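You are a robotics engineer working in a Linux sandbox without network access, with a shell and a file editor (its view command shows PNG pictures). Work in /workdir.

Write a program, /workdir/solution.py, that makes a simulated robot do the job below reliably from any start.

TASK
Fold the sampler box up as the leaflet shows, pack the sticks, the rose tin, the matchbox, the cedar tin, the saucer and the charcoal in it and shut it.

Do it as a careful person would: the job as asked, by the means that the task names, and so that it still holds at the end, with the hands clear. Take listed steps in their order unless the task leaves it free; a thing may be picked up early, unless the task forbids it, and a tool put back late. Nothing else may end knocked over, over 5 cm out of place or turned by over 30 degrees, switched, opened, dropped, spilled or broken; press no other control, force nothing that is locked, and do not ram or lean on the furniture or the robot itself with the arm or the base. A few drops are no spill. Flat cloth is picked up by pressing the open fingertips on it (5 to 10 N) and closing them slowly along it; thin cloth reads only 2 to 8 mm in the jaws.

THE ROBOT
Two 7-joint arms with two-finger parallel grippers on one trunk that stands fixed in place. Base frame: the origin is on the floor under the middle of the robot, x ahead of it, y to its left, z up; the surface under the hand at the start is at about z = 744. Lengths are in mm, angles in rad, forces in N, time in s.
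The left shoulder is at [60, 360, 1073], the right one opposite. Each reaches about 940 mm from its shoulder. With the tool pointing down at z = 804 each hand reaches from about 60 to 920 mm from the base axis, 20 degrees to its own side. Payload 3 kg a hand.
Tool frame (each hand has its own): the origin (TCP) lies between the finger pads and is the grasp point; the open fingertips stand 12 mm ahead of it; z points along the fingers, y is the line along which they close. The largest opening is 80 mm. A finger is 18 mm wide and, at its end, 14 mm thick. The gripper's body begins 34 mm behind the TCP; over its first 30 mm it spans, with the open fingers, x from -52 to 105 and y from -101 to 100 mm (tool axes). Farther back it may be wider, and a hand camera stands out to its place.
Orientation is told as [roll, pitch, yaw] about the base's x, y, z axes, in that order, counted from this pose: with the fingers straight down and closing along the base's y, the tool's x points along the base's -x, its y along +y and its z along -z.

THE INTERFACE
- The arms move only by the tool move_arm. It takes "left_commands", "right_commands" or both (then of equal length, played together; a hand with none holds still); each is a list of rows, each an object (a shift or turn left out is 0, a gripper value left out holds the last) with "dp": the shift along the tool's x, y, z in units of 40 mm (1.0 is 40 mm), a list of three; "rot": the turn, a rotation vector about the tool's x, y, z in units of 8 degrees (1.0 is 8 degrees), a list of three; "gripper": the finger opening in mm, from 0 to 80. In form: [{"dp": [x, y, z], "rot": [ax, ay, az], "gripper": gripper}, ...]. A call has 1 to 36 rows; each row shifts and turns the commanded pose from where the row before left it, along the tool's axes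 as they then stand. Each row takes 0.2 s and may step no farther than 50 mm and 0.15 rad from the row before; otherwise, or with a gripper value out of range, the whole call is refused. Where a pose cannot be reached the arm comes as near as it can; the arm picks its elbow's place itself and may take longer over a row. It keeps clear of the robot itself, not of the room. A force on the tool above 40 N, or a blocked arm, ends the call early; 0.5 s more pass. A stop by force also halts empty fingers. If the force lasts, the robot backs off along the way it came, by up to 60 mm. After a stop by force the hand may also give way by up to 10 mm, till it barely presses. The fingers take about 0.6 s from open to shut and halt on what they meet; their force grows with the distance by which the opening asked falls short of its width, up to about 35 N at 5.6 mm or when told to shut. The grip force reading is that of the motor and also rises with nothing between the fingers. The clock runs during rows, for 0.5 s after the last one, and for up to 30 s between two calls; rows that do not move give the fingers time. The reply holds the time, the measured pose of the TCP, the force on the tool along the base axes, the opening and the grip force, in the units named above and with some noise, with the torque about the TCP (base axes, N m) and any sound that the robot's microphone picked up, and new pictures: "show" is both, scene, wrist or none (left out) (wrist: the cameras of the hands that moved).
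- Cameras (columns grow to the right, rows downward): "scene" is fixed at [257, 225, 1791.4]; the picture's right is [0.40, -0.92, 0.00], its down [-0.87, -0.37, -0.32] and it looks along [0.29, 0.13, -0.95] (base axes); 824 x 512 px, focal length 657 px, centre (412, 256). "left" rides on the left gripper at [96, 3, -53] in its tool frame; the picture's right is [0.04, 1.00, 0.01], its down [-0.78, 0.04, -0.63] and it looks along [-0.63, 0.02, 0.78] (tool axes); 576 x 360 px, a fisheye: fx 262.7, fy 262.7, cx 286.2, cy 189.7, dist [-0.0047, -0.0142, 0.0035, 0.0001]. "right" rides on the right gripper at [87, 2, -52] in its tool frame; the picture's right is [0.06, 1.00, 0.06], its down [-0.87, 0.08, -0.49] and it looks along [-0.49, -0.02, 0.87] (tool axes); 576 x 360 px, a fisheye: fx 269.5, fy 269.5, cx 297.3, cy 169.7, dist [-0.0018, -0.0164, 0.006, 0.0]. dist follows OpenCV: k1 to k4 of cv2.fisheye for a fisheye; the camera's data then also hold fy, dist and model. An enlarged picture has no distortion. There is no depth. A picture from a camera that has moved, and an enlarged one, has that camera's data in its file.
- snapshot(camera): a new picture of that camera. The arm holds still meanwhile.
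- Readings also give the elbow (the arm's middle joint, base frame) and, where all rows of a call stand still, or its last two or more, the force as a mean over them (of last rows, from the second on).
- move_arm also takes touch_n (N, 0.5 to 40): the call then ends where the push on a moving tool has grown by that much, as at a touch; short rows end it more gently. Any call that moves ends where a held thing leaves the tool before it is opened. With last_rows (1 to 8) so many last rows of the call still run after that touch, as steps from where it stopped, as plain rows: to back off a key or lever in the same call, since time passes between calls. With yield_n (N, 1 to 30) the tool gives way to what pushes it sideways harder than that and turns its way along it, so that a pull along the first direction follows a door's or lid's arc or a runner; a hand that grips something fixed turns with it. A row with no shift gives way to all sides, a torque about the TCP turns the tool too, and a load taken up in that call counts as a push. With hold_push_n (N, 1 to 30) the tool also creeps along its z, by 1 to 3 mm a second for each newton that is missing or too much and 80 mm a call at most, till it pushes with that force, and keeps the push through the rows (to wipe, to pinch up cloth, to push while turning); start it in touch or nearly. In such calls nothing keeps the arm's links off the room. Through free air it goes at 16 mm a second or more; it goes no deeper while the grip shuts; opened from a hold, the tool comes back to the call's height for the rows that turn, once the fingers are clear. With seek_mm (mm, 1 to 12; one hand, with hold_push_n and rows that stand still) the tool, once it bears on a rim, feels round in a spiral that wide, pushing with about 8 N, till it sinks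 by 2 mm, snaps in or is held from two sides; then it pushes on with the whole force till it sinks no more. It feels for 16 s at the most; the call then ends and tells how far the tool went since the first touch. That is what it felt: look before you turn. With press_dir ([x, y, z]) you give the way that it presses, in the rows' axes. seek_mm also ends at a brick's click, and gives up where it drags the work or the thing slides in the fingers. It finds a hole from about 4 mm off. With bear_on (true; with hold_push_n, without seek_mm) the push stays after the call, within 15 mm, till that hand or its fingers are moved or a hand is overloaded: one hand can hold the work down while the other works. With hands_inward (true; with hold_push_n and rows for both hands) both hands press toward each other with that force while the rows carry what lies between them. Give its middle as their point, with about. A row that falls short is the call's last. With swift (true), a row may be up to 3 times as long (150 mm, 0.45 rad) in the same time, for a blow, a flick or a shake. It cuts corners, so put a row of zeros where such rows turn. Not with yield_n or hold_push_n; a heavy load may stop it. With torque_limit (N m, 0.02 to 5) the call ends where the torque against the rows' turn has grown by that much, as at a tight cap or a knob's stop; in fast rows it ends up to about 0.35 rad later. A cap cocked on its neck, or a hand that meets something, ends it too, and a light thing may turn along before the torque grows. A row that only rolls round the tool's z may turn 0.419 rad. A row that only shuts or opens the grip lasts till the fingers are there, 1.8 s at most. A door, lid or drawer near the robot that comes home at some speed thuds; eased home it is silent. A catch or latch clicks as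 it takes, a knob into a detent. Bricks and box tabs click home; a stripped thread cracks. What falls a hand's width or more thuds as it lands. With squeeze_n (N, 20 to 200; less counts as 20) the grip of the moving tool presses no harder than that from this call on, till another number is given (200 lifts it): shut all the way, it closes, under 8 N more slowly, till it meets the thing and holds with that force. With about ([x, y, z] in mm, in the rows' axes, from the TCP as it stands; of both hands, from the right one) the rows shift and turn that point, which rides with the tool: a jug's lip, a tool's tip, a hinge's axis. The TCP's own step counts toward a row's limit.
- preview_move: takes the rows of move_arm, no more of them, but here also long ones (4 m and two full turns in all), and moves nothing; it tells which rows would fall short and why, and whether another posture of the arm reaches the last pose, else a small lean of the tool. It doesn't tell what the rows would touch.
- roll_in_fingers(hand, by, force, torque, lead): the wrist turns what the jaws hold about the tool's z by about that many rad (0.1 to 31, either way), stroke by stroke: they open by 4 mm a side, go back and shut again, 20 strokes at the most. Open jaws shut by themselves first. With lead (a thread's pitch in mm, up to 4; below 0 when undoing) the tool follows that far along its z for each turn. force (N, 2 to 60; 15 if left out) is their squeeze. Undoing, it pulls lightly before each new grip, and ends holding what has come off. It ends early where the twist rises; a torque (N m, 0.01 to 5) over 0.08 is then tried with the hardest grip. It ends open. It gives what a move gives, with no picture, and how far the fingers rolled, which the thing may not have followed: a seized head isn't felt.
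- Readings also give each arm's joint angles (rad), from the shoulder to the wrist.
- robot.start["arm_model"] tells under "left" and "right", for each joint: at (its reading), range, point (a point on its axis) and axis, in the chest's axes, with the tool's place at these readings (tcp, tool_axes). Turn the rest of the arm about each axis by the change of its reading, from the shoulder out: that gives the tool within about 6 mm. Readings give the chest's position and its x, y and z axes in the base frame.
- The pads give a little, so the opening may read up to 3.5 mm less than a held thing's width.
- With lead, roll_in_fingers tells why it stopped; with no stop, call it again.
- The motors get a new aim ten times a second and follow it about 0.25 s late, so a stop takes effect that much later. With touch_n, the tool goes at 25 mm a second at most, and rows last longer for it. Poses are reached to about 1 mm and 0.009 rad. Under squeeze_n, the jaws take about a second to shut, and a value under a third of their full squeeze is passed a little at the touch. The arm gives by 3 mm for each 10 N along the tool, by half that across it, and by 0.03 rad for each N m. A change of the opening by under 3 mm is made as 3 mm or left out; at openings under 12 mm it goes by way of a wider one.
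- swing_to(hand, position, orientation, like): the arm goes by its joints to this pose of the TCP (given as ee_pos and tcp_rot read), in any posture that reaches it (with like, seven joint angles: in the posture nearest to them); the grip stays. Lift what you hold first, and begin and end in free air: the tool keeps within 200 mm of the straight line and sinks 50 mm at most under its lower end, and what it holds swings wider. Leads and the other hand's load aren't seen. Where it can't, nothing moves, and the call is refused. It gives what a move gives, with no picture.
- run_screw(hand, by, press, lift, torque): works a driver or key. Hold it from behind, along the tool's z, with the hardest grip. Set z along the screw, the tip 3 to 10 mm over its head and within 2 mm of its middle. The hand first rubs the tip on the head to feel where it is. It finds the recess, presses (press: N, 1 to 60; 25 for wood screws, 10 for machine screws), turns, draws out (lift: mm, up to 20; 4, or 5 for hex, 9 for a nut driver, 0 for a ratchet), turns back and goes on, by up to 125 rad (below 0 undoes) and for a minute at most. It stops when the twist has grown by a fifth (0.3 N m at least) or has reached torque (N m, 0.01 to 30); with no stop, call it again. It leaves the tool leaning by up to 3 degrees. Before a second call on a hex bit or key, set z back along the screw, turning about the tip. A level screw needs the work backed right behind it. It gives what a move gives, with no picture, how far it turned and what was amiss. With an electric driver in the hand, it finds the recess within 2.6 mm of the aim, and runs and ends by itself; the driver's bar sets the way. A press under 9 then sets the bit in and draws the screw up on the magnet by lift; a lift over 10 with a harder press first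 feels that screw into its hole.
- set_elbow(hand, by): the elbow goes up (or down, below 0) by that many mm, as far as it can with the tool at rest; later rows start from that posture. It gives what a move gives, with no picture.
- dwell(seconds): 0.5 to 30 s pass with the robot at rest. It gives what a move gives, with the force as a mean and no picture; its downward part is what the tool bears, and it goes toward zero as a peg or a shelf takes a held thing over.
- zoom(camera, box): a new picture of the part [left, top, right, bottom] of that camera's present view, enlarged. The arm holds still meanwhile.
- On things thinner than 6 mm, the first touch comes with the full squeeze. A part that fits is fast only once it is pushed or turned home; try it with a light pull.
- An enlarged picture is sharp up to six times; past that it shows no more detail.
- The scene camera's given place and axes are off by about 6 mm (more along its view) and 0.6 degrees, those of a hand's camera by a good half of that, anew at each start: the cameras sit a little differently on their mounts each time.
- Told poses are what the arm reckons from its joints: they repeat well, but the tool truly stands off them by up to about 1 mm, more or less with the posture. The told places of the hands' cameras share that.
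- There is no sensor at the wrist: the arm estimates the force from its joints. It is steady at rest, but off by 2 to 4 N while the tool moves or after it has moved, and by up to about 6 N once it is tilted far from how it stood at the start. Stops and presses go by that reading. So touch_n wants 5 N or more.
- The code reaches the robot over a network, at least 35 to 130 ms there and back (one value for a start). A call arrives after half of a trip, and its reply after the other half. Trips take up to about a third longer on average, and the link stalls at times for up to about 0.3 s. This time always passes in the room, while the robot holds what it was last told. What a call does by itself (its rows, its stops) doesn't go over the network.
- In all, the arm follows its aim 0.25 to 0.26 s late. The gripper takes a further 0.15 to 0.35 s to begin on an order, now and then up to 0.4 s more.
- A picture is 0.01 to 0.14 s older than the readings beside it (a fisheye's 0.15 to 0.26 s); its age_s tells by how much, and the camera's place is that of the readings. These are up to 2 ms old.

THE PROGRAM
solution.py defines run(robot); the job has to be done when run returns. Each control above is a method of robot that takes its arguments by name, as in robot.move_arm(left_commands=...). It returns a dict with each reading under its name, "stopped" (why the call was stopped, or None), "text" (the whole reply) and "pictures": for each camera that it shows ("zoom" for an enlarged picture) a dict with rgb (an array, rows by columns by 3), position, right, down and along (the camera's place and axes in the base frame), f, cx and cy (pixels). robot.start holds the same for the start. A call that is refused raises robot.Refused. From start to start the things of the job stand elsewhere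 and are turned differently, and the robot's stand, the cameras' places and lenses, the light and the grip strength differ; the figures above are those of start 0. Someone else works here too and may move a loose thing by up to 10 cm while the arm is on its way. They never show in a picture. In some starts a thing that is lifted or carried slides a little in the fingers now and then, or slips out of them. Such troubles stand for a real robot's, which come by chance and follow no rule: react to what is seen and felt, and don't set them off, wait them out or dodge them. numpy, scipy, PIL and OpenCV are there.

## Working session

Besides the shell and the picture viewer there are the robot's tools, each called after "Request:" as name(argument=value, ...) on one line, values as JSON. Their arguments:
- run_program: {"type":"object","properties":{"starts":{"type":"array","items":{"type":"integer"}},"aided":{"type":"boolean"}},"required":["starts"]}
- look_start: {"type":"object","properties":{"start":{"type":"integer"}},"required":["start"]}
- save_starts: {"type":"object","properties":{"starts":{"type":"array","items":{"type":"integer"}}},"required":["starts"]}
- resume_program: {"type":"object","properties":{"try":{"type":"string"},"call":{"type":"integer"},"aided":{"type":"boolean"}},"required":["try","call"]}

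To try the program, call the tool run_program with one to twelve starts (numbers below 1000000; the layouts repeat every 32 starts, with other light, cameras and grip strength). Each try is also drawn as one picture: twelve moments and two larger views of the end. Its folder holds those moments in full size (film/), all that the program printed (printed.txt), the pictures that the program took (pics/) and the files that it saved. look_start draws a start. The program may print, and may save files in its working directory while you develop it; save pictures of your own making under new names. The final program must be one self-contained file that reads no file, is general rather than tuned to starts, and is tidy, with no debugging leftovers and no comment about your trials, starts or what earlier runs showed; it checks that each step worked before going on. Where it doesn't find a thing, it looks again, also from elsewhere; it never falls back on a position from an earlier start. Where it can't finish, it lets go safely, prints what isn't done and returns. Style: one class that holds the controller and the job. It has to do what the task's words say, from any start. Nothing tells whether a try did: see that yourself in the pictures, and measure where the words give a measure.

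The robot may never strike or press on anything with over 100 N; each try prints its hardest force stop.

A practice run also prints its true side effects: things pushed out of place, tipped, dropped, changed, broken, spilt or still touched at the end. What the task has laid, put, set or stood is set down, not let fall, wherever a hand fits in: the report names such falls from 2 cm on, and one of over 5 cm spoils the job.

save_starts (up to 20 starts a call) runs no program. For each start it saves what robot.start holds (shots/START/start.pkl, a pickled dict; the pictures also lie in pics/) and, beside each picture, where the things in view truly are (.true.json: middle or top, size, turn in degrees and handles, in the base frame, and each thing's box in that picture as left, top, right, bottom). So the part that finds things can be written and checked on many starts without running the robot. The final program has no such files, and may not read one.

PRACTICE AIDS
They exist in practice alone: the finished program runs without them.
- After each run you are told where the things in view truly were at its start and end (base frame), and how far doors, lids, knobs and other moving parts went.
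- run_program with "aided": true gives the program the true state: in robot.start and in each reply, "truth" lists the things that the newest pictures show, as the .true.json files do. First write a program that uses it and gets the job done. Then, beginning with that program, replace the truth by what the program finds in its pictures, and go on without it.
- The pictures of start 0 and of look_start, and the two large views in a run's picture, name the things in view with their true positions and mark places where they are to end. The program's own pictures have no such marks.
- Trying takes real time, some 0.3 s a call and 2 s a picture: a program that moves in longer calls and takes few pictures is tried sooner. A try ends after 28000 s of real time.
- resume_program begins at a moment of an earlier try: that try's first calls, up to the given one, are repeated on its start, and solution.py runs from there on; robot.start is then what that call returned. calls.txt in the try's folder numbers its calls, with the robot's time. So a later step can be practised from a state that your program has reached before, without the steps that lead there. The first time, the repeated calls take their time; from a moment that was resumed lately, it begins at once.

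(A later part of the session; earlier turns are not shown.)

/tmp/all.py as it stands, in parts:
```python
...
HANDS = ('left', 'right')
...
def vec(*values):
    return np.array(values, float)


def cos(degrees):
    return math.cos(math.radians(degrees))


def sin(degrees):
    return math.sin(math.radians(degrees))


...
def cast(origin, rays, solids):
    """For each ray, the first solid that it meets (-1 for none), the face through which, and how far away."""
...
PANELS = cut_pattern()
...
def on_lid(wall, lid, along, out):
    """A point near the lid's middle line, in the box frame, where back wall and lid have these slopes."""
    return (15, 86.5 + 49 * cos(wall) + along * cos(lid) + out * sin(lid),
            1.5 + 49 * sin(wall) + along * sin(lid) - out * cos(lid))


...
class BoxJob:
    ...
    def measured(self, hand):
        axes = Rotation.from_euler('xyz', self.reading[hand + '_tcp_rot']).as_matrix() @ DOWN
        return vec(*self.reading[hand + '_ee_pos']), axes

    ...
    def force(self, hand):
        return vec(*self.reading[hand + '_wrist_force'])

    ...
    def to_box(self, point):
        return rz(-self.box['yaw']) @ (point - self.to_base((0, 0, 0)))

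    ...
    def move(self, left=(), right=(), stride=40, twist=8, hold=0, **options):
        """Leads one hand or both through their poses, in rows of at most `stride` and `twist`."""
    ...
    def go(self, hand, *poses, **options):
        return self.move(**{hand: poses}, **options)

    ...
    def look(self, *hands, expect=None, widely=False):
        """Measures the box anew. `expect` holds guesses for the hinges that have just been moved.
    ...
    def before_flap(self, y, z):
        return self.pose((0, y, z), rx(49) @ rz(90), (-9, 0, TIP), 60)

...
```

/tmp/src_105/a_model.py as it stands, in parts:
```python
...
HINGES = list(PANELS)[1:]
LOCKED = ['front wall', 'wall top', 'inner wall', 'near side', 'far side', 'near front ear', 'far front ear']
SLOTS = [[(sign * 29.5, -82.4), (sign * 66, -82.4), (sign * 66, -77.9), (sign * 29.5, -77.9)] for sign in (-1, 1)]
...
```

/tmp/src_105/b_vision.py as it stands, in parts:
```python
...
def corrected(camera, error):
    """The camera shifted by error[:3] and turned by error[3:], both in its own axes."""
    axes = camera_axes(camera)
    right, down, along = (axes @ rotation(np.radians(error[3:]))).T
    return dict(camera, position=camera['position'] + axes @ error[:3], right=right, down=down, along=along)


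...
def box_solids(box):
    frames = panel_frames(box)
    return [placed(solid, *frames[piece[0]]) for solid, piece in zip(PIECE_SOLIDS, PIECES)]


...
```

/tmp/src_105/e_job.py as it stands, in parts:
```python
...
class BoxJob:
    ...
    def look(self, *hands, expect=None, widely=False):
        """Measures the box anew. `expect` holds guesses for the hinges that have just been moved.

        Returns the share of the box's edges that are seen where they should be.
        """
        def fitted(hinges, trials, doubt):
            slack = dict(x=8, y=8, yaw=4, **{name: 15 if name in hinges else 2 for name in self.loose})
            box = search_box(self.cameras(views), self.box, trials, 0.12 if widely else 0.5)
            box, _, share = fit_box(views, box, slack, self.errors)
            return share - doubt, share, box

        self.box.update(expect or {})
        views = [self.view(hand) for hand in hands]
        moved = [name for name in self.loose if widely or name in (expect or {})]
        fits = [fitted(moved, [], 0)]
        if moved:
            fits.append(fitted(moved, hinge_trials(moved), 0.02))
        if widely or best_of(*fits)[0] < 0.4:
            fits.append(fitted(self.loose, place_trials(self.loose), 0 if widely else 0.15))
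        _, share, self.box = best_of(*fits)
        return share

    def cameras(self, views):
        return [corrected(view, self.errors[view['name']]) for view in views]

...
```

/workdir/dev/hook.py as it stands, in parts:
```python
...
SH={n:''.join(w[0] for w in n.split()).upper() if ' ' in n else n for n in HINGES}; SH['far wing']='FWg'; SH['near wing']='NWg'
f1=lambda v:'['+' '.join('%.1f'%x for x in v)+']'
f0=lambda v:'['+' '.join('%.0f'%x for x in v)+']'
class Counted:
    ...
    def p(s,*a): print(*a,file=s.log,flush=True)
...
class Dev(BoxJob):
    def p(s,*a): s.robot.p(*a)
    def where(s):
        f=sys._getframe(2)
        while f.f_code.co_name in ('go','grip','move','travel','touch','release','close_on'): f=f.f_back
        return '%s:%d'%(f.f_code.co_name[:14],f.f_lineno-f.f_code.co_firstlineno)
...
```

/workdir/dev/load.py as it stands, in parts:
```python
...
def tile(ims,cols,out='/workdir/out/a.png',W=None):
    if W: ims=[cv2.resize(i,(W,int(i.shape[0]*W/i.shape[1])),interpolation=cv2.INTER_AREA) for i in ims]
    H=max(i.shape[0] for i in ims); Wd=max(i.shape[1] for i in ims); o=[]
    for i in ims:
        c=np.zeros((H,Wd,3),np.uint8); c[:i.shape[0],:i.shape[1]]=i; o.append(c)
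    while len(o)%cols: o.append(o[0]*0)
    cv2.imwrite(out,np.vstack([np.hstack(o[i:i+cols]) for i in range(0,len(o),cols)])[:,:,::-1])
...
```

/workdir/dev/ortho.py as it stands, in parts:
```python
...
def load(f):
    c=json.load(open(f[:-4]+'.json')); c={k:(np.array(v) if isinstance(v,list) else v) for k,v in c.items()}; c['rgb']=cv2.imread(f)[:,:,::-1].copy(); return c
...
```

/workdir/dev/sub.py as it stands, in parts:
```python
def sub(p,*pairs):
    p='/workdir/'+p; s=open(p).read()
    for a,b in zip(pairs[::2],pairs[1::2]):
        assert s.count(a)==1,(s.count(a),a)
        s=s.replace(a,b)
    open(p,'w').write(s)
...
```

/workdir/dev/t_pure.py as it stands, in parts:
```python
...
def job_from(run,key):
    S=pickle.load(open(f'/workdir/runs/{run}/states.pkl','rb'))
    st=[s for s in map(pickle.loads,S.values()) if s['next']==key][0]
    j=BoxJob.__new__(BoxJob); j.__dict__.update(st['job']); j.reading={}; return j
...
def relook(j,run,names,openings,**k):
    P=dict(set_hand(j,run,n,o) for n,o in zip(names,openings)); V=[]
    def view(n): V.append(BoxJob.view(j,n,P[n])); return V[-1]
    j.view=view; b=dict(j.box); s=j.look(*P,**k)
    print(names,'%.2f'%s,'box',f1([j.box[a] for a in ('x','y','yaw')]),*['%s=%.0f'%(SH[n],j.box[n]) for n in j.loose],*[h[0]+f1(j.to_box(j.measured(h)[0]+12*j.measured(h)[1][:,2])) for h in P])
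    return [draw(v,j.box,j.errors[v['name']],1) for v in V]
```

Request:
resume_program(try="105_start378", call=487, aided=true)

```text
start 378: the program ran to its end; ended at 768 s after 28 calls; force stops 0; side effects: sampler lid is still touched; picture: runs/107_start378/film.png
truly, at the start (base frame, mm): sampler box middle [436.0, 41.0, 749.0], turned 2.0 degrees; sticks middle [383.0, -363.0, 757.0], turned -40.0 degrees; sampler box inside top [436.0, 42.0, 750.0], turned 2.0 degrees; rose tin middle [510.0, -340.0, 758.0], turned -89.0 degrees; matchbox middle [466.0, -223.0, 755.0], turned 39.0 degrees; cedar tin middle [555.0, -204.0, 758.0], turned 1.0 degrees; saucer middle [597.0, -315.0, 755.0], turned 170.0 degrees; charcoal middle [369.0, -209.0, 757.0], turned -75.0 degrees; box leaflet middle [707.0, 49.0, 880.0], turned -89.0 degrees; sampler box right side middle [547.0, 44.0, 749.0], turned to 0.0 degrees (shut 90.0, open 0.0); sampler box right front ear middle [550.0, -68.0, 749.0], turned to -0.0 degrees (shut 90.0, open 0.0); sampler box right back ear middle [543.0, 155.0, 749.0], turned to 0.0 degrees (shut 90.0, open 0.0); sampler box front wall middle [439.0, -71.0, 749.0], turned to -0.0 degrees (shut 90.0, open 0.0); sampler box wall top middle [440.0, -99.0, 749.0], turned to -0.0 degrees (shut 90.0, open 0.0); sampler box inner wall middle [441.0, -126.0, 749.0], turned to 0.0 degrees (shut 90.0, open 0.0); sampler box back wall middle [432.0, 152.0, 749.0], turned to -0.0 degrees (shut 90.0, open 0.0)
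truly, at the end (base frame, mm): sampler box middle [489.0, -10.0, 749.0], turned 0.0 degrees; rose tin middle [436.0, -1.0, 761.0], turned -137.0 degrees; sampler box lid middle [489.0, 26.0, 852.0], turned to 58.8 degrees (shut 90.0, open 0.0); sampler box wall top middle [488.0, -93.0, 798.0], turned to 87.1 degrees (shut 90.0, open 0.0); sampler box right lid wing middle [570.0, 11.0, 840.0], turned to 93.3 degrees (shut 90.0, open 0.0); sampler box front wall middle [488.0, -97.0, 773.0], turned to 89.4 degrees (shut 90.0, open 0.0); sampler box inner wall middle [488.0, -89.0, 774.0], turned to 92.0 degrees (shut 90.0, open 0.0); sampler box lid flap middle [488.0, -53.0, 913.0], turned to 24.2 degrees (shut 90.0, open 0.0); sampler box left lid wing middle [408.0, 12.0, 840.0], turned to 93.6 degrees (shut 90.0, open 0.0); sampler box back wall middle [489.0, 82.0, 773.0], turned to 78.6 degrees (shut 90.0, open 0.0); sampler box right back ear middle [548.0, 74.0, 773.0], turned to 88.7 degrees (shut 90.0, open 0.0); sampler box left back ear middle [430.0, 74.0, 773.0], turned to 88.7 degrees (shut 90.0, open 0.0); sampler box right side middle [575.0, -10.0, 773.0], turned to 89.1 degrees (shut 90.0, open 0.0); sampler box left side middle [402.0, -9.0, 773.0], turned to 89.1 degrees (shut 90.0, open 0.0); box leaflet middle [707.0, 49.0, 880.0], turned -89.0 degrees
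truly, parts that move: sampler box right side turns from 90 (shut) to 0 (open) degrees: 0 at the start, 0 to 132.9 on the way, 89.1 at the end; sampler box right front ear turns from 90 (shut) to 0 (open) degrees: -0 at the start, -0.1 to 109.5 on the way, 90.3 at the end; sampler box right back ear turns from 90 (shut) to 0 (open) degrees: 0 at the start, 0 to 90.5 on the way, 88.7 at the end; sampler box front wall turns from 90 (shut) to 0 (open) degrees: -0 at the start, -0 to 91.3 on the way, 89.4 at the end; sampler box wall top turns from 90 (shut) to 0 (open) degrees: -0 at the start, -0 to 98.7 on the way, 87.1 at the end; sampler box inner wall turns from 90 (shut) to 0 (open) degrees: 0 at the start, 0 to 110.4 on the way, 92 at the end; sampler box back wall turns from 90 (shut) to 0 (open) degrees: -0 at the start, -2.4 to 90.5 on the way, 78.6 at the end; sampler box lid turns from 90 (shut) to 0 (open) degrees: 0 at the start, 0 to 88.3 on the way, 58.8 at the end
```

```bash
cd /workdir && cut -c1-250 runs/107_start378/log.txt | sed -E 's/ (FW|WT|IW|NS|FS|NFE|FFE|NBE|FBE)=[0-9?()]+//g'
```

```text
== shut_lid MARK 484 0s
  L #487 start  err[-0.3 -1.5 1.6] y0.8 BW=91 lid=70 flap=53 NWg=95 FWg=95
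    m #488 shut_lid:7 l[15 58 53] F[0 9 -0] w80.0 r[1 -74 84] F[1 -10 7] w60.0 c130
  L #491 pushed  err[-0.3 2.5 1.6] y-0.2 BW=91(86) lid=70(80) flap=53(63) NWg=95 FWg=95
    m #492 shut_lid:8 l[16 55 42] F[-2 7 8] w80.0 r[1 -80 63] F[2 -3 9] w60.0 c116
  L #495 lowered  err[-0.3 2.5 1.6] y-0.2 BW=91(89) lid=70(85) flap=53 NWg=95 FWg=95
    m #496 shut_lid:10 r[-1 -135 82] F[3 3 1] w60.0 c171
  L #499 released  err[-1.3 -0.5 1.6] y-0.2 BW=91 lid=70(85) flap=53(47) NWg=95 FWg=95?
    m #500 shut_lid:11 l[16 54 40] F[-6 3 24] w80.0 c146
  L #503 pressed  err[-0.3 -0.5 1.6] y-0.2 BW=91 lid=70(88) flap=53(4) NWg=95 FWg=95?
    m #504 shut_lid:12 l[15 57 53] F[-1 0 0] w80.0 c121
  L #507 eased  err[-0.3 -0.5 1.6] y-0.2 BW=91(89) lid=70(86) flap=53(24) NWg=95 FWg=95?
    m #508 shut_lid:13 l[15 50 124] F[-0 1 0] w80.0 c153
  L #511 clear  err[-0.3 -0.5 1.6] y-0.2 BW=91(79) lid=70(59) flap=53(24) NWg=95 FWg=95
== END MARK 512 33s
```

```bash
cd /workdir && cat > dev/x.py <<'EOF'

def tr(self,tag):
    self.robot.snapshot(camera='right'); T=self.robot.truth
    g=lambda n:T.get('sampler box '+n,{}).get('now')
    if 'sampler box back wall' not in self.robot.seen: self.robot.snapshot(camera='left')
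    self.robot.seen=set()
    self.p('  T',tag,'BW',g('back wall'),'lid',g('lid'),'flap',g('lid flap'),'fw',f1(self.to_box(vec(*T['sampler box front wall']['centre']))))
def shut_lid(self):
    astride, holder, tucker = self.astride_lid, self.on_front_wall, self.on_flap
    self.box.update({'x':489.3,'y':-9.5,'yaw':0.2,'back wall':91,'lid':70})
    self.aim={h:self.measured(h) for h in HANDS}; self.jaws={'left':80,'right':60}
    tr(self,'start')
    for a in ((56,10),(56,6),(56,2),(64,1.3),(72,.6),(80,0),(89,-1),(98,-2),(107,-3)):
        self.go('right', tucker(159, *a), stride=5); tr(self,a)
Dev.shut_lid=shut_lid
EOF
X=dev/x.py dev/build 106_start378 484
```

```text
(no output)
```

Request:
resume_program(try="105_start378", call=487, aided=true)

```text
start 378: the program ran to its end; ended at 759 s after 20 calls; force stops 0; side effects: sampler back is still touched; sampler flap is still touched; picture: runs/108_start378/film.png
truly, at the start (base frame, mm): sampler box middle [436.0, 41.0, 749.0], turned 2.0 degrees; sticks middle [383.0, -363.0, 757.0], turned -40.0 degrees; sampler box inside top [436.0, 42.0, 750.0], turned 2.0 degrees; rose tin middle [510.0, -340.0, 758.0], turned -89.0 degrees; matchbox middle [466.0, -223.0, 755.0], turned 39.0 degrees; cedar tin middle [555.0, -204.0, 758.0], turned 1.0 degrees; saucer middle [597.0, -315.0, 755.0], turned 170.0 degrees; charcoal middle [369.0, -209.0, 757.0], turned -75.0 degrees; box leaflet middle [707.0, 49.0, 880.0], turned -89.0 degrees; sampler box right side middle [547.0, 44.0, 749.0], turned to 0.0 degrees (shut 90.0, open 0.0); sampler box right front ear middle [550.0, -68.0, 749.0], turned to -0.0 degrees (shut 90.0, open 0.0); sampler box right back ear middle [543.0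, 155.0, 749.0], turned to 0.0 degrees (shut 90.0, open 0.0); sampler box front wall middle [439.0, -71.0, 749.0], turned to -0.0 degrees (shut 90.0, open 0.0); sampler box wall top middle [440.0, -99.0, 749.0], turned to -0.0 degrees (shut 90.0, open 0.0); sampler box inner wall middle [441.0, -126.0, 749.0], turned to 0.0 degrees (shut 90.0, open 0.0); sampler box back wall middle [432.0, 152.0, 749.0], turned to -0.0 degrees (shut 90.0, open 0.0)
truly, at the end (base frame, mm): sampler box middle [489.0, -8.0, 749.0], turned 0.0 degrees; sampler box lid flap middle [489.0, -89.0, 821.0], turned to 63.3 degrees (shut 90.0, open 0.0); sampler box wall top middle [489.0, -91.0, 798.0], turned to 87.4 degrees (shut 90.0, open 0.0); sampler box back wall middle [489.0, 81.0, 773.0], turned to 86.1 degrees (shut 90.0, open 0.0); sampler box lid middle [489.0, 3.0, 817.0], turned to 80.1 degrees (shut 90.0, open 0.0); sampler box right back ear middle [548.0, 76.0, 773.0], turned to 89.3 degrees (shut 90.0, open 0.0); sampler box inner wall middle [489.0, -87.0, 774.0], turned to 91.8 degrees (shut 90.0, open 0.0); sampler box front wall middle [489.0, -94.0, 773.0], turned to 89.4 degrees (shut 90.0, open 0.0); sampler box left back ear middle [429.0, 76.0, 773.0], turned to 89.3 degrees (shut 90.0, open 0.0); sampler box right lid wing middle [570.0, -4.0, 799.0], turned to 94.1 degrees (shut 90.0, open 0.0); sampler box left lid wing middle [408.0, -5.0, 799.0], turned to 94.4 degrees (shut 90.0, open 0.0); sampler box left side middle [402.0, -8.0, 773.0], turned to 89.1 degrees (shut 90.0, open 0.0); box leaflet middle [707.0, 49.0, 880.0], turned -89.0 degrees
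truly, parts that move: sampler box right side turns from 90 (shut) to 0 (open) degrees: 0 at the start, 0 to 89.1 on the way, 89.1 at the end; sampler box right front ear turns from 90 (shut) to 0 (open) degrees: -0 at the start, -0 to -0 on the way, -0 at the end; sampler box right back ear turns from 90 (shut) to 0 (open) degrees: 0 at the start, 0 to 90.3 on the way, 89.3 at the end; sampler box front wall turns from 90 (shut) to 0 (open) degrees: -0 at the start, -0 to 89.4 on the way, 89.4 at the end; sampler box wall top turns from 90 (shut) to 0 (open) degrees: -0 at the start, -0 to 87.4 on the way, 87.4 at the end; sampler box inner wall turns from 90 (shut) to 0 (open) degrees: 0 at the start, 0 to 91.8 on the way, 91.8 at the end; sampler box back wall turns from 90 (shut) to 0 (open) degrees: -0 at the start, -0 to 90.5 on the way, 86.1 at the end; sampler box lid flap turns from 90 (shut) to 0 (open) degrees: 53.4 at the start, 53.4 to 74.6 on the way, 63.3 at the end
```

```bash
cd /workdir && cut -c1-250 runs/108_start378/log.txt
```

```text
== shut_lid MARK 484 0s
  T start BW 90.5 lid 71.0 flap 53.4 fw [0.4 -88.5 27.1]
    m #486 shut_lid:6 r[-0 -94 100] F[3 -0 4] w60.0 c150
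  T (56, 10) BW 90.5 lid 71.0 flap 53.4 fw [0.4 -88.5 27.1]
    m #488 shut_lid:6 r[0 -91 97] F[1 1 5] w60.0 c147
  T (56, 6) BW 90.5 lid 71.1 flap 53.4 fw [0.4 -88.5 27.1]
    m #490 shut_lid:6 r[0 -89 93] F[-0 -0 5] w60.0 c144
  T (56, 2) BW 90.4 lid 71.2 flap 57.1 fw [0.4 -88.5 27.1]
    m #492 shut_lid:6 r[-1 -87 90] F[2 -1 4] w60.0 c143
  T (64, 1.3) BW 90.2 lid 71.7 flap 60.8 fw [-0.6 -88.5 27.1]
    m #494 shut_lid:6 r[-0 -85 88] F[2 -1 4] w60.0 c140
  T (72, 0.6) BW 89.8 lid 72.3 flap 66.9 fw [-0.6 -88.5 27.1]
    m #496 shut_lid:6 r[-1 -83 86] F[3 -1 4] w60.0 c138
  T (80, 0) BW 87.1 lid 75.6 flap 66.9 fw [-0.6 -88.5 27.1]
    m #498 shut_lid:6 r[0 -80 85] F[2 -3 5] w60.1 c135
  T (89, -1) BW 85.7 lid 77.1 flap 74.6 fw [0.4 -87.5 27.1]
    m #500 shut_lid:6 r[0 -77 84] F[1 -6 5] w60.0 c132
  T (98, -2) BW 86.1 lid 80.0 flap 63.3 fw [-0.6 -86.5 27.1]
    m #502 shut_lid:6 l[15 58 53] F[1 8 -1] w80.0 r[0 -75 84] F[1 -10 6] w60.0 c131
  T (107, -3) BW 86.1 lid 80.1 flap 63.3 fw [-0.6 -84.5 27.1]
== END MARK 504 17s
```

```bash
cd /workdir && cat src/b_vision.py
```

```text
# ---------------------------------------------------------------------------------------------
# Cameras
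# ---------------------------------------------------------------------------------------------

def camera_axes(camera):
    return np.array([camera['right'], camera['down'], camera['along']], float).T


def fisheye(camera, angle):
    k = camera['dist']
    return angle * (1 + k[0] * angle ** 2 + k[1] * angle ** 4 + k[2] * angle ** 6 + k[3] * angle ** 8)


def project(camera, points):
    local = (points - camera['position']) @ camera_axes(camera)
    if camera.get('model') == 'fisheye':
        radius = np.maximum(np.linalg.norm(local[..., :2], axis=-1), 1e-9)
        scale = fisheye(camera, np.minimum(np.arctan2(radius, local[..., 2]), 1.5)) / radius
    else:
        scale = 1 / np.maximum(local[..., 2], 1.0)
    focal = vec(camera['f'], camera.get('fy', camera['f']))
    return vec(camera['cx'], camera['cy']) - 0.5 + focal * local[..., :2] * scale[..., None]


def rays(camera, pixels):
    flat = (pixels + 0.5 - vec(camera['cx'], camera['cy'])) / vec(camera['f'], camera.get('fy', camera['f']))
    radius = np.maximum(np.linalg.norm(flat, axis=-1, keepdims=True), 1e-9)
    angle = np.arctan(radius)
    if camera.get('model') == 'fisheye':
        angle = radius.copy()
        for _ in range(4):
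            angle -= fisheye(camera, angle) - radius
    return np.concatenate([flat / radius * np.sin(angle), np.cos(angle)], -1) @ camera_axes(camera).T


def sample(image, pixels):
    """Bilinear lookup at a two-dimensional array of pixels; NaN outside the picture."""
    pixels = np.clip(pixels, -9, 9999).astype(np.float32)
    return cv2.remap(image, pixels[..., 0], pixels[..., 1], cv2.INTER_LINEAR, borderValue=(np.nan,) * 3)


def log_colour(rgb, blur=0.7):
    return np.log(cv2.GaussianBlur(rgb.astype(np.float32), (0, 0), blur) + 8)


def find_blank(camera, height):
    """Best match (score, box state) for the flat blank's outline anywhere in front of the robot."""
    cell = 3.0
    xs, ys = np.arange(100, 1100, cell), np.arange(-650, 1000, cell)
    grid = np.stack([*np.meshgrid(xs, ys), np.full((len(ys), len(xs)), height)], -1)
    colour = log_colour(camera['rgb'])
    pale = cv2.GaussianBlur(sample(2 * colour[..., 2] - colour[..., 0], project(camera, grid)), (0, 0), 1.0)
    slope = np.nan_to_num(np.stack([cv2.Sobel(pale, -1, 1, 0), cv2.Sobel(pale, -1, 0, 1)], -1) / 8)
    slope = cv2.GaussianBlur(slope / (np.linalg.norm(slope, axis=-1, keepdims=True) + 0.1), (0, 0), 1.0)
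    best = (0.0, None)
    middle, half = vec(0, 75), 100
    for yaw in np.arange(-60, 76, 1.5):
        axes = rz(yaw)[:2, :2]
        shape = np.zeros((2 * half + 1, 2 * half + 1), np.float32)
        for panel in PANELS.values():
            cv2.fillPoly(shape, [np.int32(16 * ((panel[3] - middle) @ axes.T / cell + half))], 1.0, shift=4)
        shape = cv2.morphologyEx(shape, cv2.MORPH_CLOSE, np.ones((3, 3)))
        outline = np.stack([cv2.Sobel(shape, -1, 1, 0), cv2.Sobel(shape, -1, 0, 1)], -1)
        scores = cv2.matchTemplate(slope, outline / np.linalg.norm(outline, axis=-1).sum(), cv2.TM_CCORR)
        _, score, _, (column, row) = cv2.minMaxLoc(scores)
        if score > best[0]:
            best = score, flat_box(*(vec(xs[column + half], ys[row + half]) - axes @ middle), height, yaw)
    return best


def corrected(camera, error):
    """The camera shifted by error[:3] and turned by error[3:], both in its own axes."""
    axes = camera_axes(camera)
    right, down, along = (axes @ rotation(np.radians(error[3:]))).T
    return dict(camera, position=camera['position'] + axes @ error[:3], right=right, down=down, along=along)


def tint_of(colour):
    """Red over green and green over blue, in logarithms: the same in light and in shade."""
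    return colour[..., :2] - colour[..., 1:]


def ramp(value, low, high):
    return np.clip((value - low) / (high - low), 0, 1)


def on_level(camera, pixels, height):
    """The points at this height that the pixels show."""
    sight = rays(camera, pixels)
    return camera['position'] + sight * (height - camera['position'][2]) / np.minimum(sight[..., 2:], -1e-3)


def box_solids(box):
    frames = panel_frames(box)
    return [placed(solid, *frames[piece[0]]) for solid, piece in zip(PIECE_SOLIDS, PIECES)]


def pixel_grid(camera, spacing):
    """Evenly spread pixels, short of the lens's dark rim, and their rays."""
    height, width = camera['rgb'].shape[:2]
    pixels = np.stack(np.meshgrid(np.arange(4, width, spacing), np.arange(4, height, spacing)), -1).reshape(-1, 2)
    sight = rays(camera, pixels)
    inside = sight @ camera['along'] > cos(56)
    return pixels[inside], sight[inside]


def palette_of(camera, box, blockers, palette):
    """The tints of the card's white and of the table in this picture, where it shows enough of them."""
    pixels, sight = pixel_grid(camera, 10)
    first, face, _ = cast(camera['position'], sight, box_solids(box) + blockers)
    origin, axes = panel_frames(box)['floor']
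    x, y, _ = ((on_level(camera, pixels, box['z']) - origin) @ axes).T
    white = (first >= 0) & (first < len(PANELS)) & (face == 0)
    wood = (first < 0) & (x > -55) & (x < 150) & (y > -330) & (y < 420)
    tint = tint_of(log_colour(camera['rgb'], 1.5))[pixels[:, 1], pixels[:, 0]]
    return [np.median(tint[mask], 0) if mask.sum() >= 25 else old for mask, old in zip((white, wood), palette)]


def materials(rgb, palette):
    """How much each pixel looks like the card's white inside, its red outside, and the table."""
    white, wood = palette
    colour = log_colour(rgb)
    tint = tint_of(colour) - white
    warmth = tint @ (wood - white) / max((wood - white) @ (wood - white), 0.015)
    lit = ramp(colour[..., 1], math.log(45), math.log(70))
    red = ramp(tint[..., 0] - 0.35 * tint[..., 1], 0.22, 0.42)
    return np.stack([lit * (1 - red) * np.clip(1 - warmth, 0, 1.1), red,
                     lit * (1 - red) * ramp(warmth, 0.3, 0.7)], -1).astype(np.float32)


def hinge_trials(hinges):
    """Turns of one hinge after another; the back wall and the lid, which spring back together, also as a pair."""
    pair = [{'back wall': wall, 'lid': lid} for wall, lid in product(range(-96, 97, 12), repeat=2)]
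    return [pair] * (set(pair[0]) <= set(hinges)) + [[{name: change} for change in range(-180, 180, 12)] for name in hinges]


def place_trials(hinges):
    trials = []
    for step, count in ((36, 4), (15, 2), (8, 2), (4, 1)):
        trials += [[dict(x=step * x, y=step * y, yaw=0.35 * step * yaw) for x, y, yaw in product(range(-count, count + 1), repeat=3)]]
        trials += hinge_trials(hinges) if step < 20 else []
    return trials


def search_box(cameras, box, trials, inertia):
    """Coarse search for the box state whose white and red areas match the pictures best.

    Each entry of trials is a list of changes, of which the best is kept; inertia is what a change costs.
    """
    samples = []
    for camera in cameras:
        pixels, sight = pixel_grid(camera, 8)
        free = cast(camera['position'], sight, camera['blockers'])[0] < 0
        white, red, _ = cv2.blur(camera['materials'], (5, 5))[pixels[free, 1], pixels[free, 0]].T
        brightness = camera['brightness'][pixels[free, 1], pixels[free, 0]]
        white = white * np.clip(3 * brightness / np.percentile(brightness, 97) - 0.9, 0.3, 1)
        samples.append((camera['position'], sight[free], 2 * white + red - 1, 2 * red + white - 1))

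    def agreement(state):
        solids, total = box_solids(state)[:len(PANELS)], 0
        for origin, sight, as_white, as_red in samples:
            first, face, _ = cast(origin, sight, solids)
            total += np.where(face == 0, as_white, as_red)[first >= 0].sum()
        return total

    def changed(change):
        return dict(box, **{name: box[name] + step for name, step in change.items()})

    def merit(change):
        if any(name in HINGES and step and not -12 < box[name] + step < 180 for name, step in change.items()):
            return -np.inf
        return agreement(changed(change)) - inertia * min(sum(map(abs, change.values())), 70)

    for changes in trials:
        box = changed(max(changes, key=merit))
    return box


def expected_edges(camera, box, blockers):
    """Edge samples at which white or red should end in this picture.

    Gives their numbers, pixels, normals (out of that colour) and materials (0 white, 1 red).
    """
    points, directions = edges_at(box)
    pixels = project(camera, points)
    tangents = project(camera, points + directions) - pixels
    lengths = np.linalg.norm(tangents, axis=1)
    height, width = camera['rgb'].shape[:2]
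    sight = points - camera['position']
    distance = np.linalg.norm(sight, axis=1)
    ids = np.flatnonzero((pixels > 6).all(1) & (pixels < (width - 6, height - 6)).all(1)
                         & (sight @ camera['along'] > cos(60) * distance) & (lengths * distance > 0.3 * camera['f']))
    pixels, normals = pixels[ids], tangents[ids, ::-1] * (1, -1) / lengths[ids, None]
    probes = pixels[:, None] + vec(-3, -0.3, 0.3, 3)[:, None] * normals[:, None]
    first, face, _ = (a.reshape(-1, 4) for a in cast(camera['position'], rays(camera, probes).reshape(-1, 3),
                                                     box_solids(box) + blockers))
    card = np.isin(first, [k for k, piece in enumerate(PIECES) if piece[4]])
    visible = (first[:, 1:3] == EDGE_PIECES[ids, None]).any(1) & (first < len(PIECES)).all(1)
    found = []
    for material, shown in enumerate((card & (face == 0), card & (face > 0))):
        for sign, pattern in ((1, (1, 1, 0, 0)), (-1, (0, 0, 1, 1))):
            keep = visible & (shown == pattern).all(1)
            found.append((ids[keep], pixels[keep], sign * normals[keep], np.full(keep.sum(), material)))
    return [np.concatenate(column) for column in zip(*found)]


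def seek_edges(view, pixels, normals, kinds, reach):
    """How far along its normal each expected edge really is, in pixels; NaN where it isn't found."""
    if not len(pixels):
        return np.zeros(0)
    steps = np.arange(-math.ceil(reach.max()) - 4, math.ceil(reach.max()) + 5)
    line = pixels[:, None] + steps[:, None] * normals[:, None]
    rows = np.arange(len(pixels))
    shown = sample(view['materials'], line)[rows, :, kinds]
    inside = (shown[:, 1:-7] + shown[:, 2:-6] + shown[:, 3:-5]) / 3
    outside = (shown[:, 5:-3] + shown[:, 6:-2] + shown[:, 7:-1]) / 3
    offsets = steps[4:-4] / reach[:, None]
    contrast = np.nan_to_num(inside - outside) * (abs(offsets) <= 1)
    coarse = (contrast * (1 - 0.3 * offsets ** 2)).argmax(1)
    brightness = np.nan_to_num(sample(view['brightness'], line)) * np.where(kinds, -1, 1)[:, None]
    near = coarse[:, None] + np.arange(2, 6)
    fall = np.maximum(brightness[rows[:, None], near] - brightness[rows[:, None], near + 1], 0.5) ** 2
    fine = (fall * (steps[near] + 0.5)).sum(1) / fall.sum(1)
    return np.where(contrast[rows, coarse] > 0.45, fine, np.nan)


def fit_box(views, box, slack, errors, camera_slack=None, reaches=(14, 9, 6, 4, 2.5, 2)):
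    """Adjusts the box state, and the errors of the cameras in camera_slack, to the views.

    slack tells how far each named part of the state may be off. Returns the state, the errors
    and the share of the expected edges that were found.
    """
    camera_slack = camera_slack or {}
    names = list(slack)
    spread = np.concatenate([[slack[name] for name in names], *camera_slack.values()])

    def unpack(change):
        state = dict(box, **{name: box[name] + step for name, step in zip(names, change)})
        steps = dict(zip(camera_slack, change[len(names):].reshape(-1, 6)))
        return state, {name: error + steps.get(name, 0) for name, error in errors.items()}

    def misses(change, matches):
        state, mounts = unpack(change)
        return np.concatenate([((project(corrected(view, mounts[view['name']]), edges_at(state, ids)[0]) - goals)
                                * normals).sum(1) / unit for view, ids, goals, normals, unit in matches])

    change = np.zeros(len(spread))
    prior = np.diag(spread ** -2.0)
    for reach in reaches:
        state, mounts = unpack(change)
        matches, expected = [], 0
        for view in views:
            camera = corrected(view, mounts[view['name']])
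            ids, pixels, normals, kinds = expected_edges(camera, state, view['blockers'])
            unit = np.maximum(camera['f'] / np.linalg.norm(edges_at(state, ids)[0] - camera['position'], axis=1), 1.0)
            offsets = seek_edges(view, pixels, normals, kinds, reach * unit)
            keep = np.isfinite(offsets)
            matches.append((view, ids[keep], (pixels + offsets[:, None] * normals)[keep], normals[keep], unit[keep]))
            expected += len(ids)
        miss = misses(change, matches)
        slopes = np.stack([(misses(change + 0.01 * step, matches) - miss) / 0.01 for step in np.eye(len(change))], 1)
        for _ in range(6):
            weights = 0.5 / (1 + (miss / (0.3 * reach)) ** 2)
            stiffness = slopes.T @ (weights[:, None] * slopes) + prior
            step = -np.linalg.solve(stiffness, slopes.T @ (weights * miss) + prior @ change)
            change, miss = change + step, miss + slopes @ step
    return *unpack(change), (abs(miss) < 1.2).sum() / max(expected, 30)


def find_table_edge(cameras, box):
    """The table's near edge: a point on it, and the yaw of the way from it across the table."""
    origin, axes = panel_frames(box)['floor']
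    across, along = np.meshgrid(np.arange(-300, -40, 2.0), np.arange(-450, 520, 8.0))
    best = (0.0, None, None)
    for skew in np.arange(-45, 45.1, 0.5):
        points = np.stack([across, along, 0 * across], -1) @ rz(skew).T
        covered = (abs(points[..., 0]) < 143) & (points[..., 1] > -200) & (points[..., 1] < 347)
        score = 0
        for camera in cameras:
            wood = sample(camera['materials'], project(camera, origin + points @ axes.T))[..., 2]
            wood[covered] = np.nan
            score = score + np.nansum(wood[:, 24:] * wood[:, 14:-10] * (1 - wood[:, 10:-14]) * (1 - wood[:, :-24]), 0)
        if score.max() > best[0]:
            best = score.max(), origin + axes @ rz(skew) @ vec(across[0, score.argmax() + 12], 0, 0), box['yaw'] + skew
    return best
```

```bash
cd /workdir && cat > dev/x.py <<'EOF'

def tr(self,tag):
    self.robot.seen=set(); self.robot.snapshot(camera='right'); T=self.robot.truth
    g=lambda n:T.get('sampler box '+n,{}).get('now')
    if 'sampler box back wall' not in self.robot.seen: self.robot.snapshot(camera='left')
    fw=self.to_box(vec(*T['sampler box front wall']['centre']))
    if tag: self.p('  T',tag,'BW',g('back wall'),'sum %.1f'%(g('back wall')+g('lid')),'flap',g('lid flap'),'fw',f1(fw[:2]),'F',f0(self.force('right')))
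    return fw[1]+86.5,g('back wall')+g('lid'),g('lid flap')
def shut_lid(self):
    astride = self.astride_lid
    def tucker(lid, flap, out, r):
        _, y, z = on_lid(90, lid, 163.8, 0)
        return self.before_flap(y + r * cos(lid + flap) + out * sin(lid + flap), z + r * sin(lid + flap) - out * cos(lid + flap))
    self.box.update({'x':489.3,'y':-9.5,'yaw':0.2,'back wall':91,'lid':70})
    self.aim={h:self.measured(h) for h in HANDS}; self.jaws={'left':80,'right':60}
    for L,r,dl,dy in ((159,19,0,2),(159,26,0,2),(159,26,-2.5,2),(159,26,-4,3),(159,30,-2.5,2),(159,26,2.5,2),(159,30,2.5,2),(156,28,0,0),(156,28,-3,3),(159,26,0,0),(159,26,0,-2)):
        e,_,_=tr(self,None); self.box['y']+=e+dy
        self.move([astride(L,87,71)],[tucker(159,56,20,19)],stride=8,hold=1)
        _,lid,flap=tr(self,'   before')
        self.go('right', tucker(lid+dl, flap, 2, r), tucker(lid+dl, 80, 0, r), tucker(lid+dl, 104, -3, r), stride=5, hold=1); tr(self,(L,r,dl,dy))
        b=dict(self.box); self.look(*HANDS,expect={'back wall':88,'lid':lid-88,'flap':100}); self.box=b
        self.go('right',tucker(159,70,20,19))
Dev.shut_lid=shut_lid
EOF
X=dev/x.py dev/build 106_start378 484
```

```text
(no output)
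```

Request:
resume_program(try="105_start378", call=487, aided=true)

```text
start 378: the program ran to its end; ended at 827 s after 89 calls; force stops 0; side effects: sampler lid is still touched; picture: runs/109_start378/film.png
truly, at the start (base frame, mm): sampler box middle [436.0, 41.0, 749.0], turned 2.0 degrees; sticks middle [383.0, -363.0, 757.0], turned -40.0 degrees; sampler box inside top [436.0, 42.0, 750.0], turned 2.0 degrees; rose tin middle [510.0, -340.0, 758.0], turned -89.0 degrees; matchbox middle [466.0, -223.0, 755.0], turned 39.0 degrees; cedar tin middle [555.0, -204.0, 758.0], turned 1.0 degrees; saucer middle [597.0, -315.0, 755.0], turned 170.0 degrees; charcoal middle [369.0, -209.0, 757.0], turned -75.0 degrees; box leaflet middle [707.0, 49.0, 880.0], turned -89.0 degrees; sampler box right side middle [547.0, 44.0, 749.0], turned to 0.0 degrees (shut 90.0, open 0.0); sampler box right front ear middle [550.0, -68.0, 749.0], turned to -0.0 degrees (shut 90.0, open 0.0); sampler box right back ear middle [543.0, 155.0, 749.0], turned to 0.0 degrees (shut 90.0, open 0.0); sampler box front wall middle [439.0, -71.0, 749.0], turned to -0.0 degrees (shut 90.0, open 0.0); sampler box wall top middle [440.0, -99.0, 749.0], turned to -0.0 degrees (shut 90.0, open 0.0); sampler box inner wall middle [441.0, -126.0, 749.0], turned to 0.0 degrees (shut 90.0, open 0.0); sampler box back wall middle [432.0, 152.0, 749.0], turned to -0.0 degrees (shut 90.0, open 0.0)
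truly, at the end (base frame, mm): sampler box middle [487.0, -16.0, 749.0], turned 0.0 degrees; sticks middle [486.0, 47.0, 760.0], turned 0.0 degrees; sampler box lid flap middle [487.0, -97.0, 834.0], turned to 62.6 degrees (shut 90.0, open 0.0); sampler box back wall middle [487.0, 71.0, 773.0], turned to 87.1 degrees (shut 90.0, open 0.0); sampler box lid middle [487.0, -5.0, 823.0], turned to 74.9 degrees (shut 90.0, open 0.0); sampler box right back ear middle [546.0, 67.0, 774.0], turned to 89.4 degrees (shut 90.0, open 0.0); sampler box wall top middle [487.0, -100.0, 798.0], turned to 87.2 degrees (shut 90.0, open 0.0); sampler box front wall middle [487.0, -103.0, 773.0], turned to 89.4 degrees (shut 90.0, open 0.0); sampler box inner wall middle [487.0, -96.0, 774.0], turned to 91.9 degrees (shut 90.0, open 0.0); sampler box left back ear middle [428.0, 67.0, 774.0], turned to 89.4 degrees (shut 90.0, open 0.0); sampler box right lid wing middle [568.0, -14.0, 806.0], turned to 94.0 degrees (shut 90.0, open 0.0); sampler box right side middle [574.0, -16.0, 773.0], turned to 89.1 degrees (shut 90.0, open 0.0); sampler box left lid wing middle [406.0, -14.0, 806.0], turned to 94.3 degrees (shut 90.0, open 0.0); sampler box left side middle [400.0, -16.0, 773.0], turned to 89.1 degrees (shut 90.0, open 0.0); box leaflet middle [707.0, 49.0, 880.0], turned -89.0 degrees
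truly, parts that move: sampler box right side turns from 90 (shut) to 0 (open) degrees: 0 at the start, 0 to 89.1 on the way, 89.1 at the end; sampler box right front ear turns from 90 (shut) to 0 (open) degrees: -0 at the start, -0 to -0 on the way, -0 at the end; sampler box right back ear turns from 90 (shut) to 0 (open) degrees: 0 at the start, 0 to 90.3 on the way, 89.4 at the end; sampler box front wall turns from 90 (shut) to 0 (open) degrees: -0 at the start, -0 to 90.6 on the way, 89.4 at the end; sampler box wall top turns from 90 (shut) to 0 (open) degrees: -0 at the start, -0 to 87.4 on the way, 87.2 at the end; sampler box inner wall turns from 90 (shut) to 0 (open) degrees: 0 at the start, 0 to 91.9 on the way, 91.9 at the end; sampler box back wall turns from 90 (shut) to 0 (open) degrees: -0 at the start, -0 to 90.5 on the way, 87.1 at the end; sampler box lid flap turns from 90 (shut) to 0 (open) degrees: 53.4 at the start, 53.4 to 108.1 on the way, 62.6 at the end
```

```bash
cd /workdir && grep -v '^    m' runs/109_start378/log.txt | cut -c1-150 | sed -E 's/ (FW|WT|IW|NS|FS|NFE|FFE|NBE|FBE|NWg|FWg)=[0-9?()]+//g'
```

```text
== shut_lid MARK 484 0s
  T    before BW 90.5 sum 161.7 flap 53.4 fw [0.4 -88.5] F [2 0 1]
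  T (159, 19, 0, 2) BW 86.0 sum 165.6 flap 82.7 fw [-2.6 -84.5] F [2 -10 6]
  L #491 shut_lid:12 0.58 mv[-1 2 -1] err[-0.2 0.1 1.6] y0.3 BW=88(86) lid=77(80) flap=100(83) F
  T    before BW 87.6 sum 162.1 flap 54.7 fw [-1.6 -88.5] F [3 2 1]
  T (159, 26, 0, 2) BW 85.7 sum 162.6 flap 105.0 fw [-1.6 -87.5] F [2 -3 2]
  L #499 shut_lid:12 0.50 mv[-2 0 1] err[0.3 -0.7 1.6] y-1.6 BW=95(86) lid=52(77) flap=100(105)
  T    before BW 87.1 sum 162.3 flap 57.9 fw [-2.6 -88.5] F [1 1 1]
  T (159, 26, -2.5, 2) BW 85.6 sum 162.2 flap 106.4 fw [-2.6 -88.5] F [2 -4 3]
  L #507 shut_lid:12 0.41 mv[-1 2 -0] err[-0.9 -3.3 1.6] y0.1 BW=87(86) lid=75(77) flap=105
  T    before BW 87.1 sum 161.8 flap 59.9 fw [-2.6 -89.5] F [1 0 1]
  T (159, 26, -4, 3) BW 85.6 sum 162.1 flap 103.7 fw [-2.6 -87.5] F [2 -5 5]
  L #515 shut_lid:12 0.47 mv[-2 3 -0] err[-0.6 -3.5 1.6] y0.1 flap=103
  T    before BW 88.2 sum 161.9 flap 59.9 fw [-2.6 -88.5] F [2 1 1]
  T (159, 30, -2.5, 2) BW 85.6 sum 161.9 flap 106.8 fw [-2.6 -88.5] F [1 -4 3]
  L #523 shut_lid:12 0.50 mv[-1 2 -0] err[-0.9 -3.7 1.6] y0.1 flap=100(107)
  T    before BW 87.1 sum 161.9 flap 61.2 fw [-2.6 -88.5] F [1 2 0]
  T (159, 26, 2.5, 2) BW 85.6 sum 162.1 flap 106.8 fw [-1.6 -88.5] F [0 -2 3]
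  L #531 shut_lid:12 0.52 mv[-0 -2 -0] err[-2.1 0.7 1.6] y0.2 flap=106
  T    before BW 86.6 sum 162.0 flap 61.8 fw [-1.6 -88.5] F [2 1 1]
  T (159, 30, 2.5, 2) BW 90.5 sum 162.2 flap 101.4 fw [-2.6 -83.5] F [1 -8 8]
  L #539 shut_lid:12 0.50 mv[0 2 -0] err[-1.4 0.4 1.6] y0.0 BW=92 lid=70 flap=101
  T    before BW 89.6 sum 158.9 flap 61.7 fw [-2.6 -87.5] F [3 -0 2]
  T (156, 28, 0, 0) BW 85.3 sum 159.6 flap 105.7 fw [-2.6 -88.5] F [1 -4 1]
  L #547 shut_lid:12 0.38 mv[-2 -0 1] err[-0.4 -1.3 1.6] y-1.4 BW=86 lid=74 flap=103(106)
  T    before BW 86.0 sum 158.9 flap 61.8 fw [-2.6 -89.5] F [1 2 0]
  T (156, 28, -3, 3) BW 85.1 sum 158.7 flap 108.1 fw [-2.6 -88.5] F [2 -5 4]
  L #555 shut_lid:12 0.47 mv[-2 -1 1] err[0.3 -0.7 1.6] y-1.4 flap=106(108)
  T    before BW 89.4 sum 161.6 flap 62.6 fw [-2.6 -87.5] F [1 2 0]
  T (159, 26, 0, 0) BW 85.6 sum 162.0 flap 106.4 fw [-2.6 -87.5] F [1 -4 2]
  L #563 shut_lid:12 0.51 mv[-2 1 -1] err[-0.6 -2.5 1.6] y0.5 BW=89(86)
  T    before BW 90.2 sum 161.8 flap 62.6 fw [-2.6 -86.5] F [1 2 1]
  T (159, 26, 0, -2) BW 85.7 sum 162.5 flap 106.7 fw [-2.6 -87.5] F [1 -3 2]
  L #571 shut_lid:12 0.47 mv[-1 -1 -1] err[-0.9 0.2 1.6] y0.4 BW=86
== END MARK 573 143s
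```

```bash
cd /workdir && dev/py <<'EOF'
from sub import *
sub('src/b_vision.py',
'''def search_box(cameras, box, trials, inertia):
    """Coarse search for the box state whose white and red areas match the pictures best.

    Each entry of trials is a list of changes, of which the best is kept; inertia is what a change costs.
    """
    samples = []
''','''def area_samples(cameras):
    """For each camera: its place, rays spread over its picture, and how well white and red card would explain each."""
    samples = []
''',
'''        samples.append((camera['position'], sight[free], 2 * white + red - 1, 2 * red + white - 1))

    def agreement(state):
        solids, total = box_solids(state)[:len(PANELS)], 0
        for origin, sight, as_white, as_red in samples:
            first, face, _ = cast(origin, sight, solids)
            total += np.where(face == 0, as_white, as_red)[first >= 0].sum()
        return total

    def changed(change):
''','''        samples.append((camera['position'], sight[free], 2 * white + red - 1, 2 * red + white - 1))
    return samples


def agreement(samples, box):
    solids, total = box_solids(box)[:len(PANELS)], 0
    for origin, sight, as_white, as_red in samples:
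        first, face, _ = cast(origin, sight, solids)
        total += np.where(face == 0, as_white, as_red)[first >= 0].sum()
    return total


def search_box(samples, box, trials, inertia):
    """Coarse search for the box state whose white and red areas match the pictures best.

    Each entry of trials is a list of changes, of which the best is kept; inertia is what a change costs.
    """
    def changed(change):
''',
"return agreement(changed(change))","return agreement(samples, changed(change))")
sub('src/e_job.py',"search_box(self.cameras(views), self.box","search_box(samples, self.box",
"""        views = [self.view(hand) for hand in hands]
        moved""","""        views = [self.view(hand) for hand in hands]
        samples = area_samples(self.cameras(views))
        moved""")
EOF
dev/py <<'EOF'
from t_pure import *
import load
fb=load.fit_box
def spy(views,box,slack,errors):
    r=fb(views,box,slack,errors); S=area_samples([corrected(v,errors[v['name']]) for v in views])
    print('     from',*['%s=%.0f'%(SH[n],box[n]) for n in ('back wall','lid','flap')],'to',*['%s=%.0f'%(SH[n],r[0][n]) for n in ('back wall','lid','flap')],'share %.2f'%r[2],'agree',[round(agreement([s],r[0])) for s in S],[len(s[1]) for s in S]); return r
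load.fit_box=spy
j=job_from('106_start378','shut_lid'); r='105_start378'; j.box.update(x=489.3,y=-9.5,yaw=.2)
ims=relook(j,r,['544_left','545_right'],[80,60],expect={'back wall': 88, 'lid': 94, 'flap': 85})
ims+=relook(j,r,['550_left','551_right'],[80,60],expect={'back wall': 88, 'lid': 94, 'flap': 85})
ims+=relook(j,r,['560_left','562_right'],[80,80],widely=True)
ims+=relook(j,r,['568_left','569_right'],[14,60])
EOF
```

```text
     from BW=88 lid=94 flap=85 to BW=83 lid=98 flap=85 share 0.52 agree [683, 351] [1964, 2192]
     from BW=76 lid=34 flap=85 to BW=83 lid=55 flap=85 share 0.50 agree [920, 209] [1964, 2192]
['544_left', '545_right'] 0.52 box [489.5 -6.9 0.3] BW=83 lid=98 flap=85 NBE=90 NWg=95 FBE=91 FWg=95 l[13.9 48.9 122.8] r[0.3 -138.3 83.5]
     from BW=88 lid=94 flap=85 to BW=82 lid=98 flap=85 share 0.57 agree [707, 316] [1965, 2192]
     from BW=76 lid=34 flap=85 to BW=85 lid=30 flap=85 share 0.55 agree [972, 183] [1965, 2192]
['550_left', '551_right'] 0.57 box [488.7 0.3 -0.0] BW=82 lid=98 flap=85 NBE=90 NWg=95 FBE=91 FWg=95 l[14.7 41.9 122.6] r[0.9 -143.6 83.7]
     from BW=82 lid=98 flap=85 to BW=49 lid=83 flap=94 share 0.47 agree [159, -105] [2196, 2360]
     from BW=118 lid=14 flap=49 to BW=118 lid=18 flap=35 share 0.35 agree [220, -66] [2196, 2360]
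     from BW=46 lid=-10 flap=1 to BW=44 lid=-19 flap=10 share 0.07 agree [176, 73] [2196, 2360]
['560_left', '562_right'] 0.47 box [489.3 -1.4 0.4] BW=49 lid=83 flap=94 NBE=90 NWg=94 FBE=91 FWg=86 l[-18.3 233.9 269.3] r[-20.3 -106.2 270.3]
     from BW=49 lid=83 flap=94 to BW=43 lid=78 flap=94 share 0.49 agree [107, 223] [2041, 1912]
['568_left', '569_right'] 0.49 box [489.0 0.4 -0.2] BW=43 lid=78 flap=94 NBE=90 NWg=97 FBE=91 FWg=87 l[15.0 355.9 149.0] r[-25.1 -80.0 96.7]
```

```bash
cd /workdir && dev/py <<'EOF'
from sub import *
sub('src/b_vision.py',
'''    """For each camera: its place, rays spread over its picture, and how well white and red card would explain each."""''',
'''    """For each camera: its place, rays all over its picture, and how well red, white or shaded white card would explain each."""''',
'''        samples.append((camera['position'], sight[free], 2 * white + red - 1, 2 * red + white - 1))
''','''        as_red, as_white = 2 * red + white - 1, 2 * white + red - 1
        samples.append((camera['position'], sight[free], (as_red, as_white, np.maximum(as_white, -0.2))))
''',
'''    for origin, sight, as_white, as_red in samples:
        first, face, _ = cast(origin, sight, solids)
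        total += np.where(face == 0, as_white, as_red)[first >= 0].sum()
''','''    shaded = np.array([planes[0, 2] < -0.1 for planes in solids])
    for origin, sight, scores in samples:
        first, face, _ = cast(origin, sight, solids)
        total += np.choose((face == 0) * (1 + shaded[first]), scores)[first >= 0].sum()
''',
"not -12 < box[name] + step < 180 for","not -12 < box[name] + step < STOPS.get(name, 180) for")
sub('src/a_model.py',"LOCKED = [","STOPS = {'front wall': 98, 'back wall': 98}\nLOCKED = [")
EOF
cat > dev/spy378.py <<'EOF'
from t_pure import *
import load
fb=load.fit_box
def spy(views,box,slack,errors):
    r=fb(views,box,slack,errors); S=area_samples([corrected(v,errors[v['name']]) for v in views])
    print('     from',*['%s=%.0f'%(SH[n],box[n]) for n in ('back wall','lid','flap')],'to',*['%s=%.0f'%(SH[n],r[0][n]) for n in ('back wall','lid','flap')],'share %.2f'%r[2],'agree',[round(agreement([s],r[0])) for s in S],[len(s[1]) for s in S]); return r
load.fit_box=spy
j=job_from('106_start378','shut_lid'); r='105_start378'; j.box.update(x=489.3,y=-9.5,yaw=.2)
ims=relook(j,r,['544_left','545_right'],[80,60],expect={'back wall': 88, 'lid': 94, 'flap': 85})
ims+=relook(j,r,['550_left','551_right'],[80,60],expect={'back wall': 88, 'lid': 94, 'flap': 85})
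ims+=relook(j,r,['560_left','562_right'],[80,80],widely=True)
ims+=relook(j,r,['568_left','569_right'],[14,60])
tile(ims,4,W=432)
EOF
cd dev && OMP_NUM_THREADS=1 python3 spy378.py
```

```text
     from BW=88 lid=94 flap=85 to BW=83 lid=98 flap=85 share 0.52 agree [683, 351] [1964, 2192]
     from BW=76 lid=34 flap=85 to BW=83 lid=55 flap=85 share 0.50 agree [920, 304] [1964, 2192]
['544_left', '545_right'] 0.52 box [489.5 -6.9 0.3] BW=83 lid=98 flap=85 NBE=90 NWg=95 FBE=91 FWg=95 l[13.9 48.9 122.8] r[0.3 -138.3 83.5]
     from BW=88 lid=94 flap=85 to BW=82 lid=98 flap=85 share 0.57 agree [707, 316] [1965, 2192]
     from BW=76 lid=34 flap=85 to BW=85 lid=30 flap=85 share 0.55 agree [972, 278] [1965, 2192]
['550_left', '551_right'] 0.57 box [488.7 0.3 -0.0] BW=82 lid=98 flap=85 NBE=90 NWg=95 FBE=91 FWg=95 l[14.7 41.9 122.6] r[0.9 -143.6 83.7]
     from BW=82 lid=98 flap=85 to BW=49 lid=83 flap=94 share 0.47 agree [159, -105] [2196, 2360]
     from BW=94 lid=38 flap=1 to BW=82 lid=46 flap=46 share 0.42 agree [230, -106] [2196, 2360]
     from BW=46 lid=-10 flap=-11 to BW=44 lid=-25 flap=-11 share 0.09 agree [170, 81] [2196, 2360]
['560_left', '562_right'] 0.47 box [489.3 -1.4 0.4] BW=49 lid=83 flap=94 NBE=90 NWg=94 FBE=91 FWg=86 l[-18.3 233.9 269.3] r[-20.3 -106.2 270.3]
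     from BW=49 lid=83 flap=94 to BW=43 lid=78 flap=94 share 0.49 agree [107, 282] [2041, 1912]
['568_left', '569_right'] 0.49 box [489.0 0.4 -0.2] BW=43 lid=78 flap=94 NBE=90 NWg=97 FBE=91 FWg=87 l[15.0 355.9 149.0] r[-25.1 -80.0 96.7]
```

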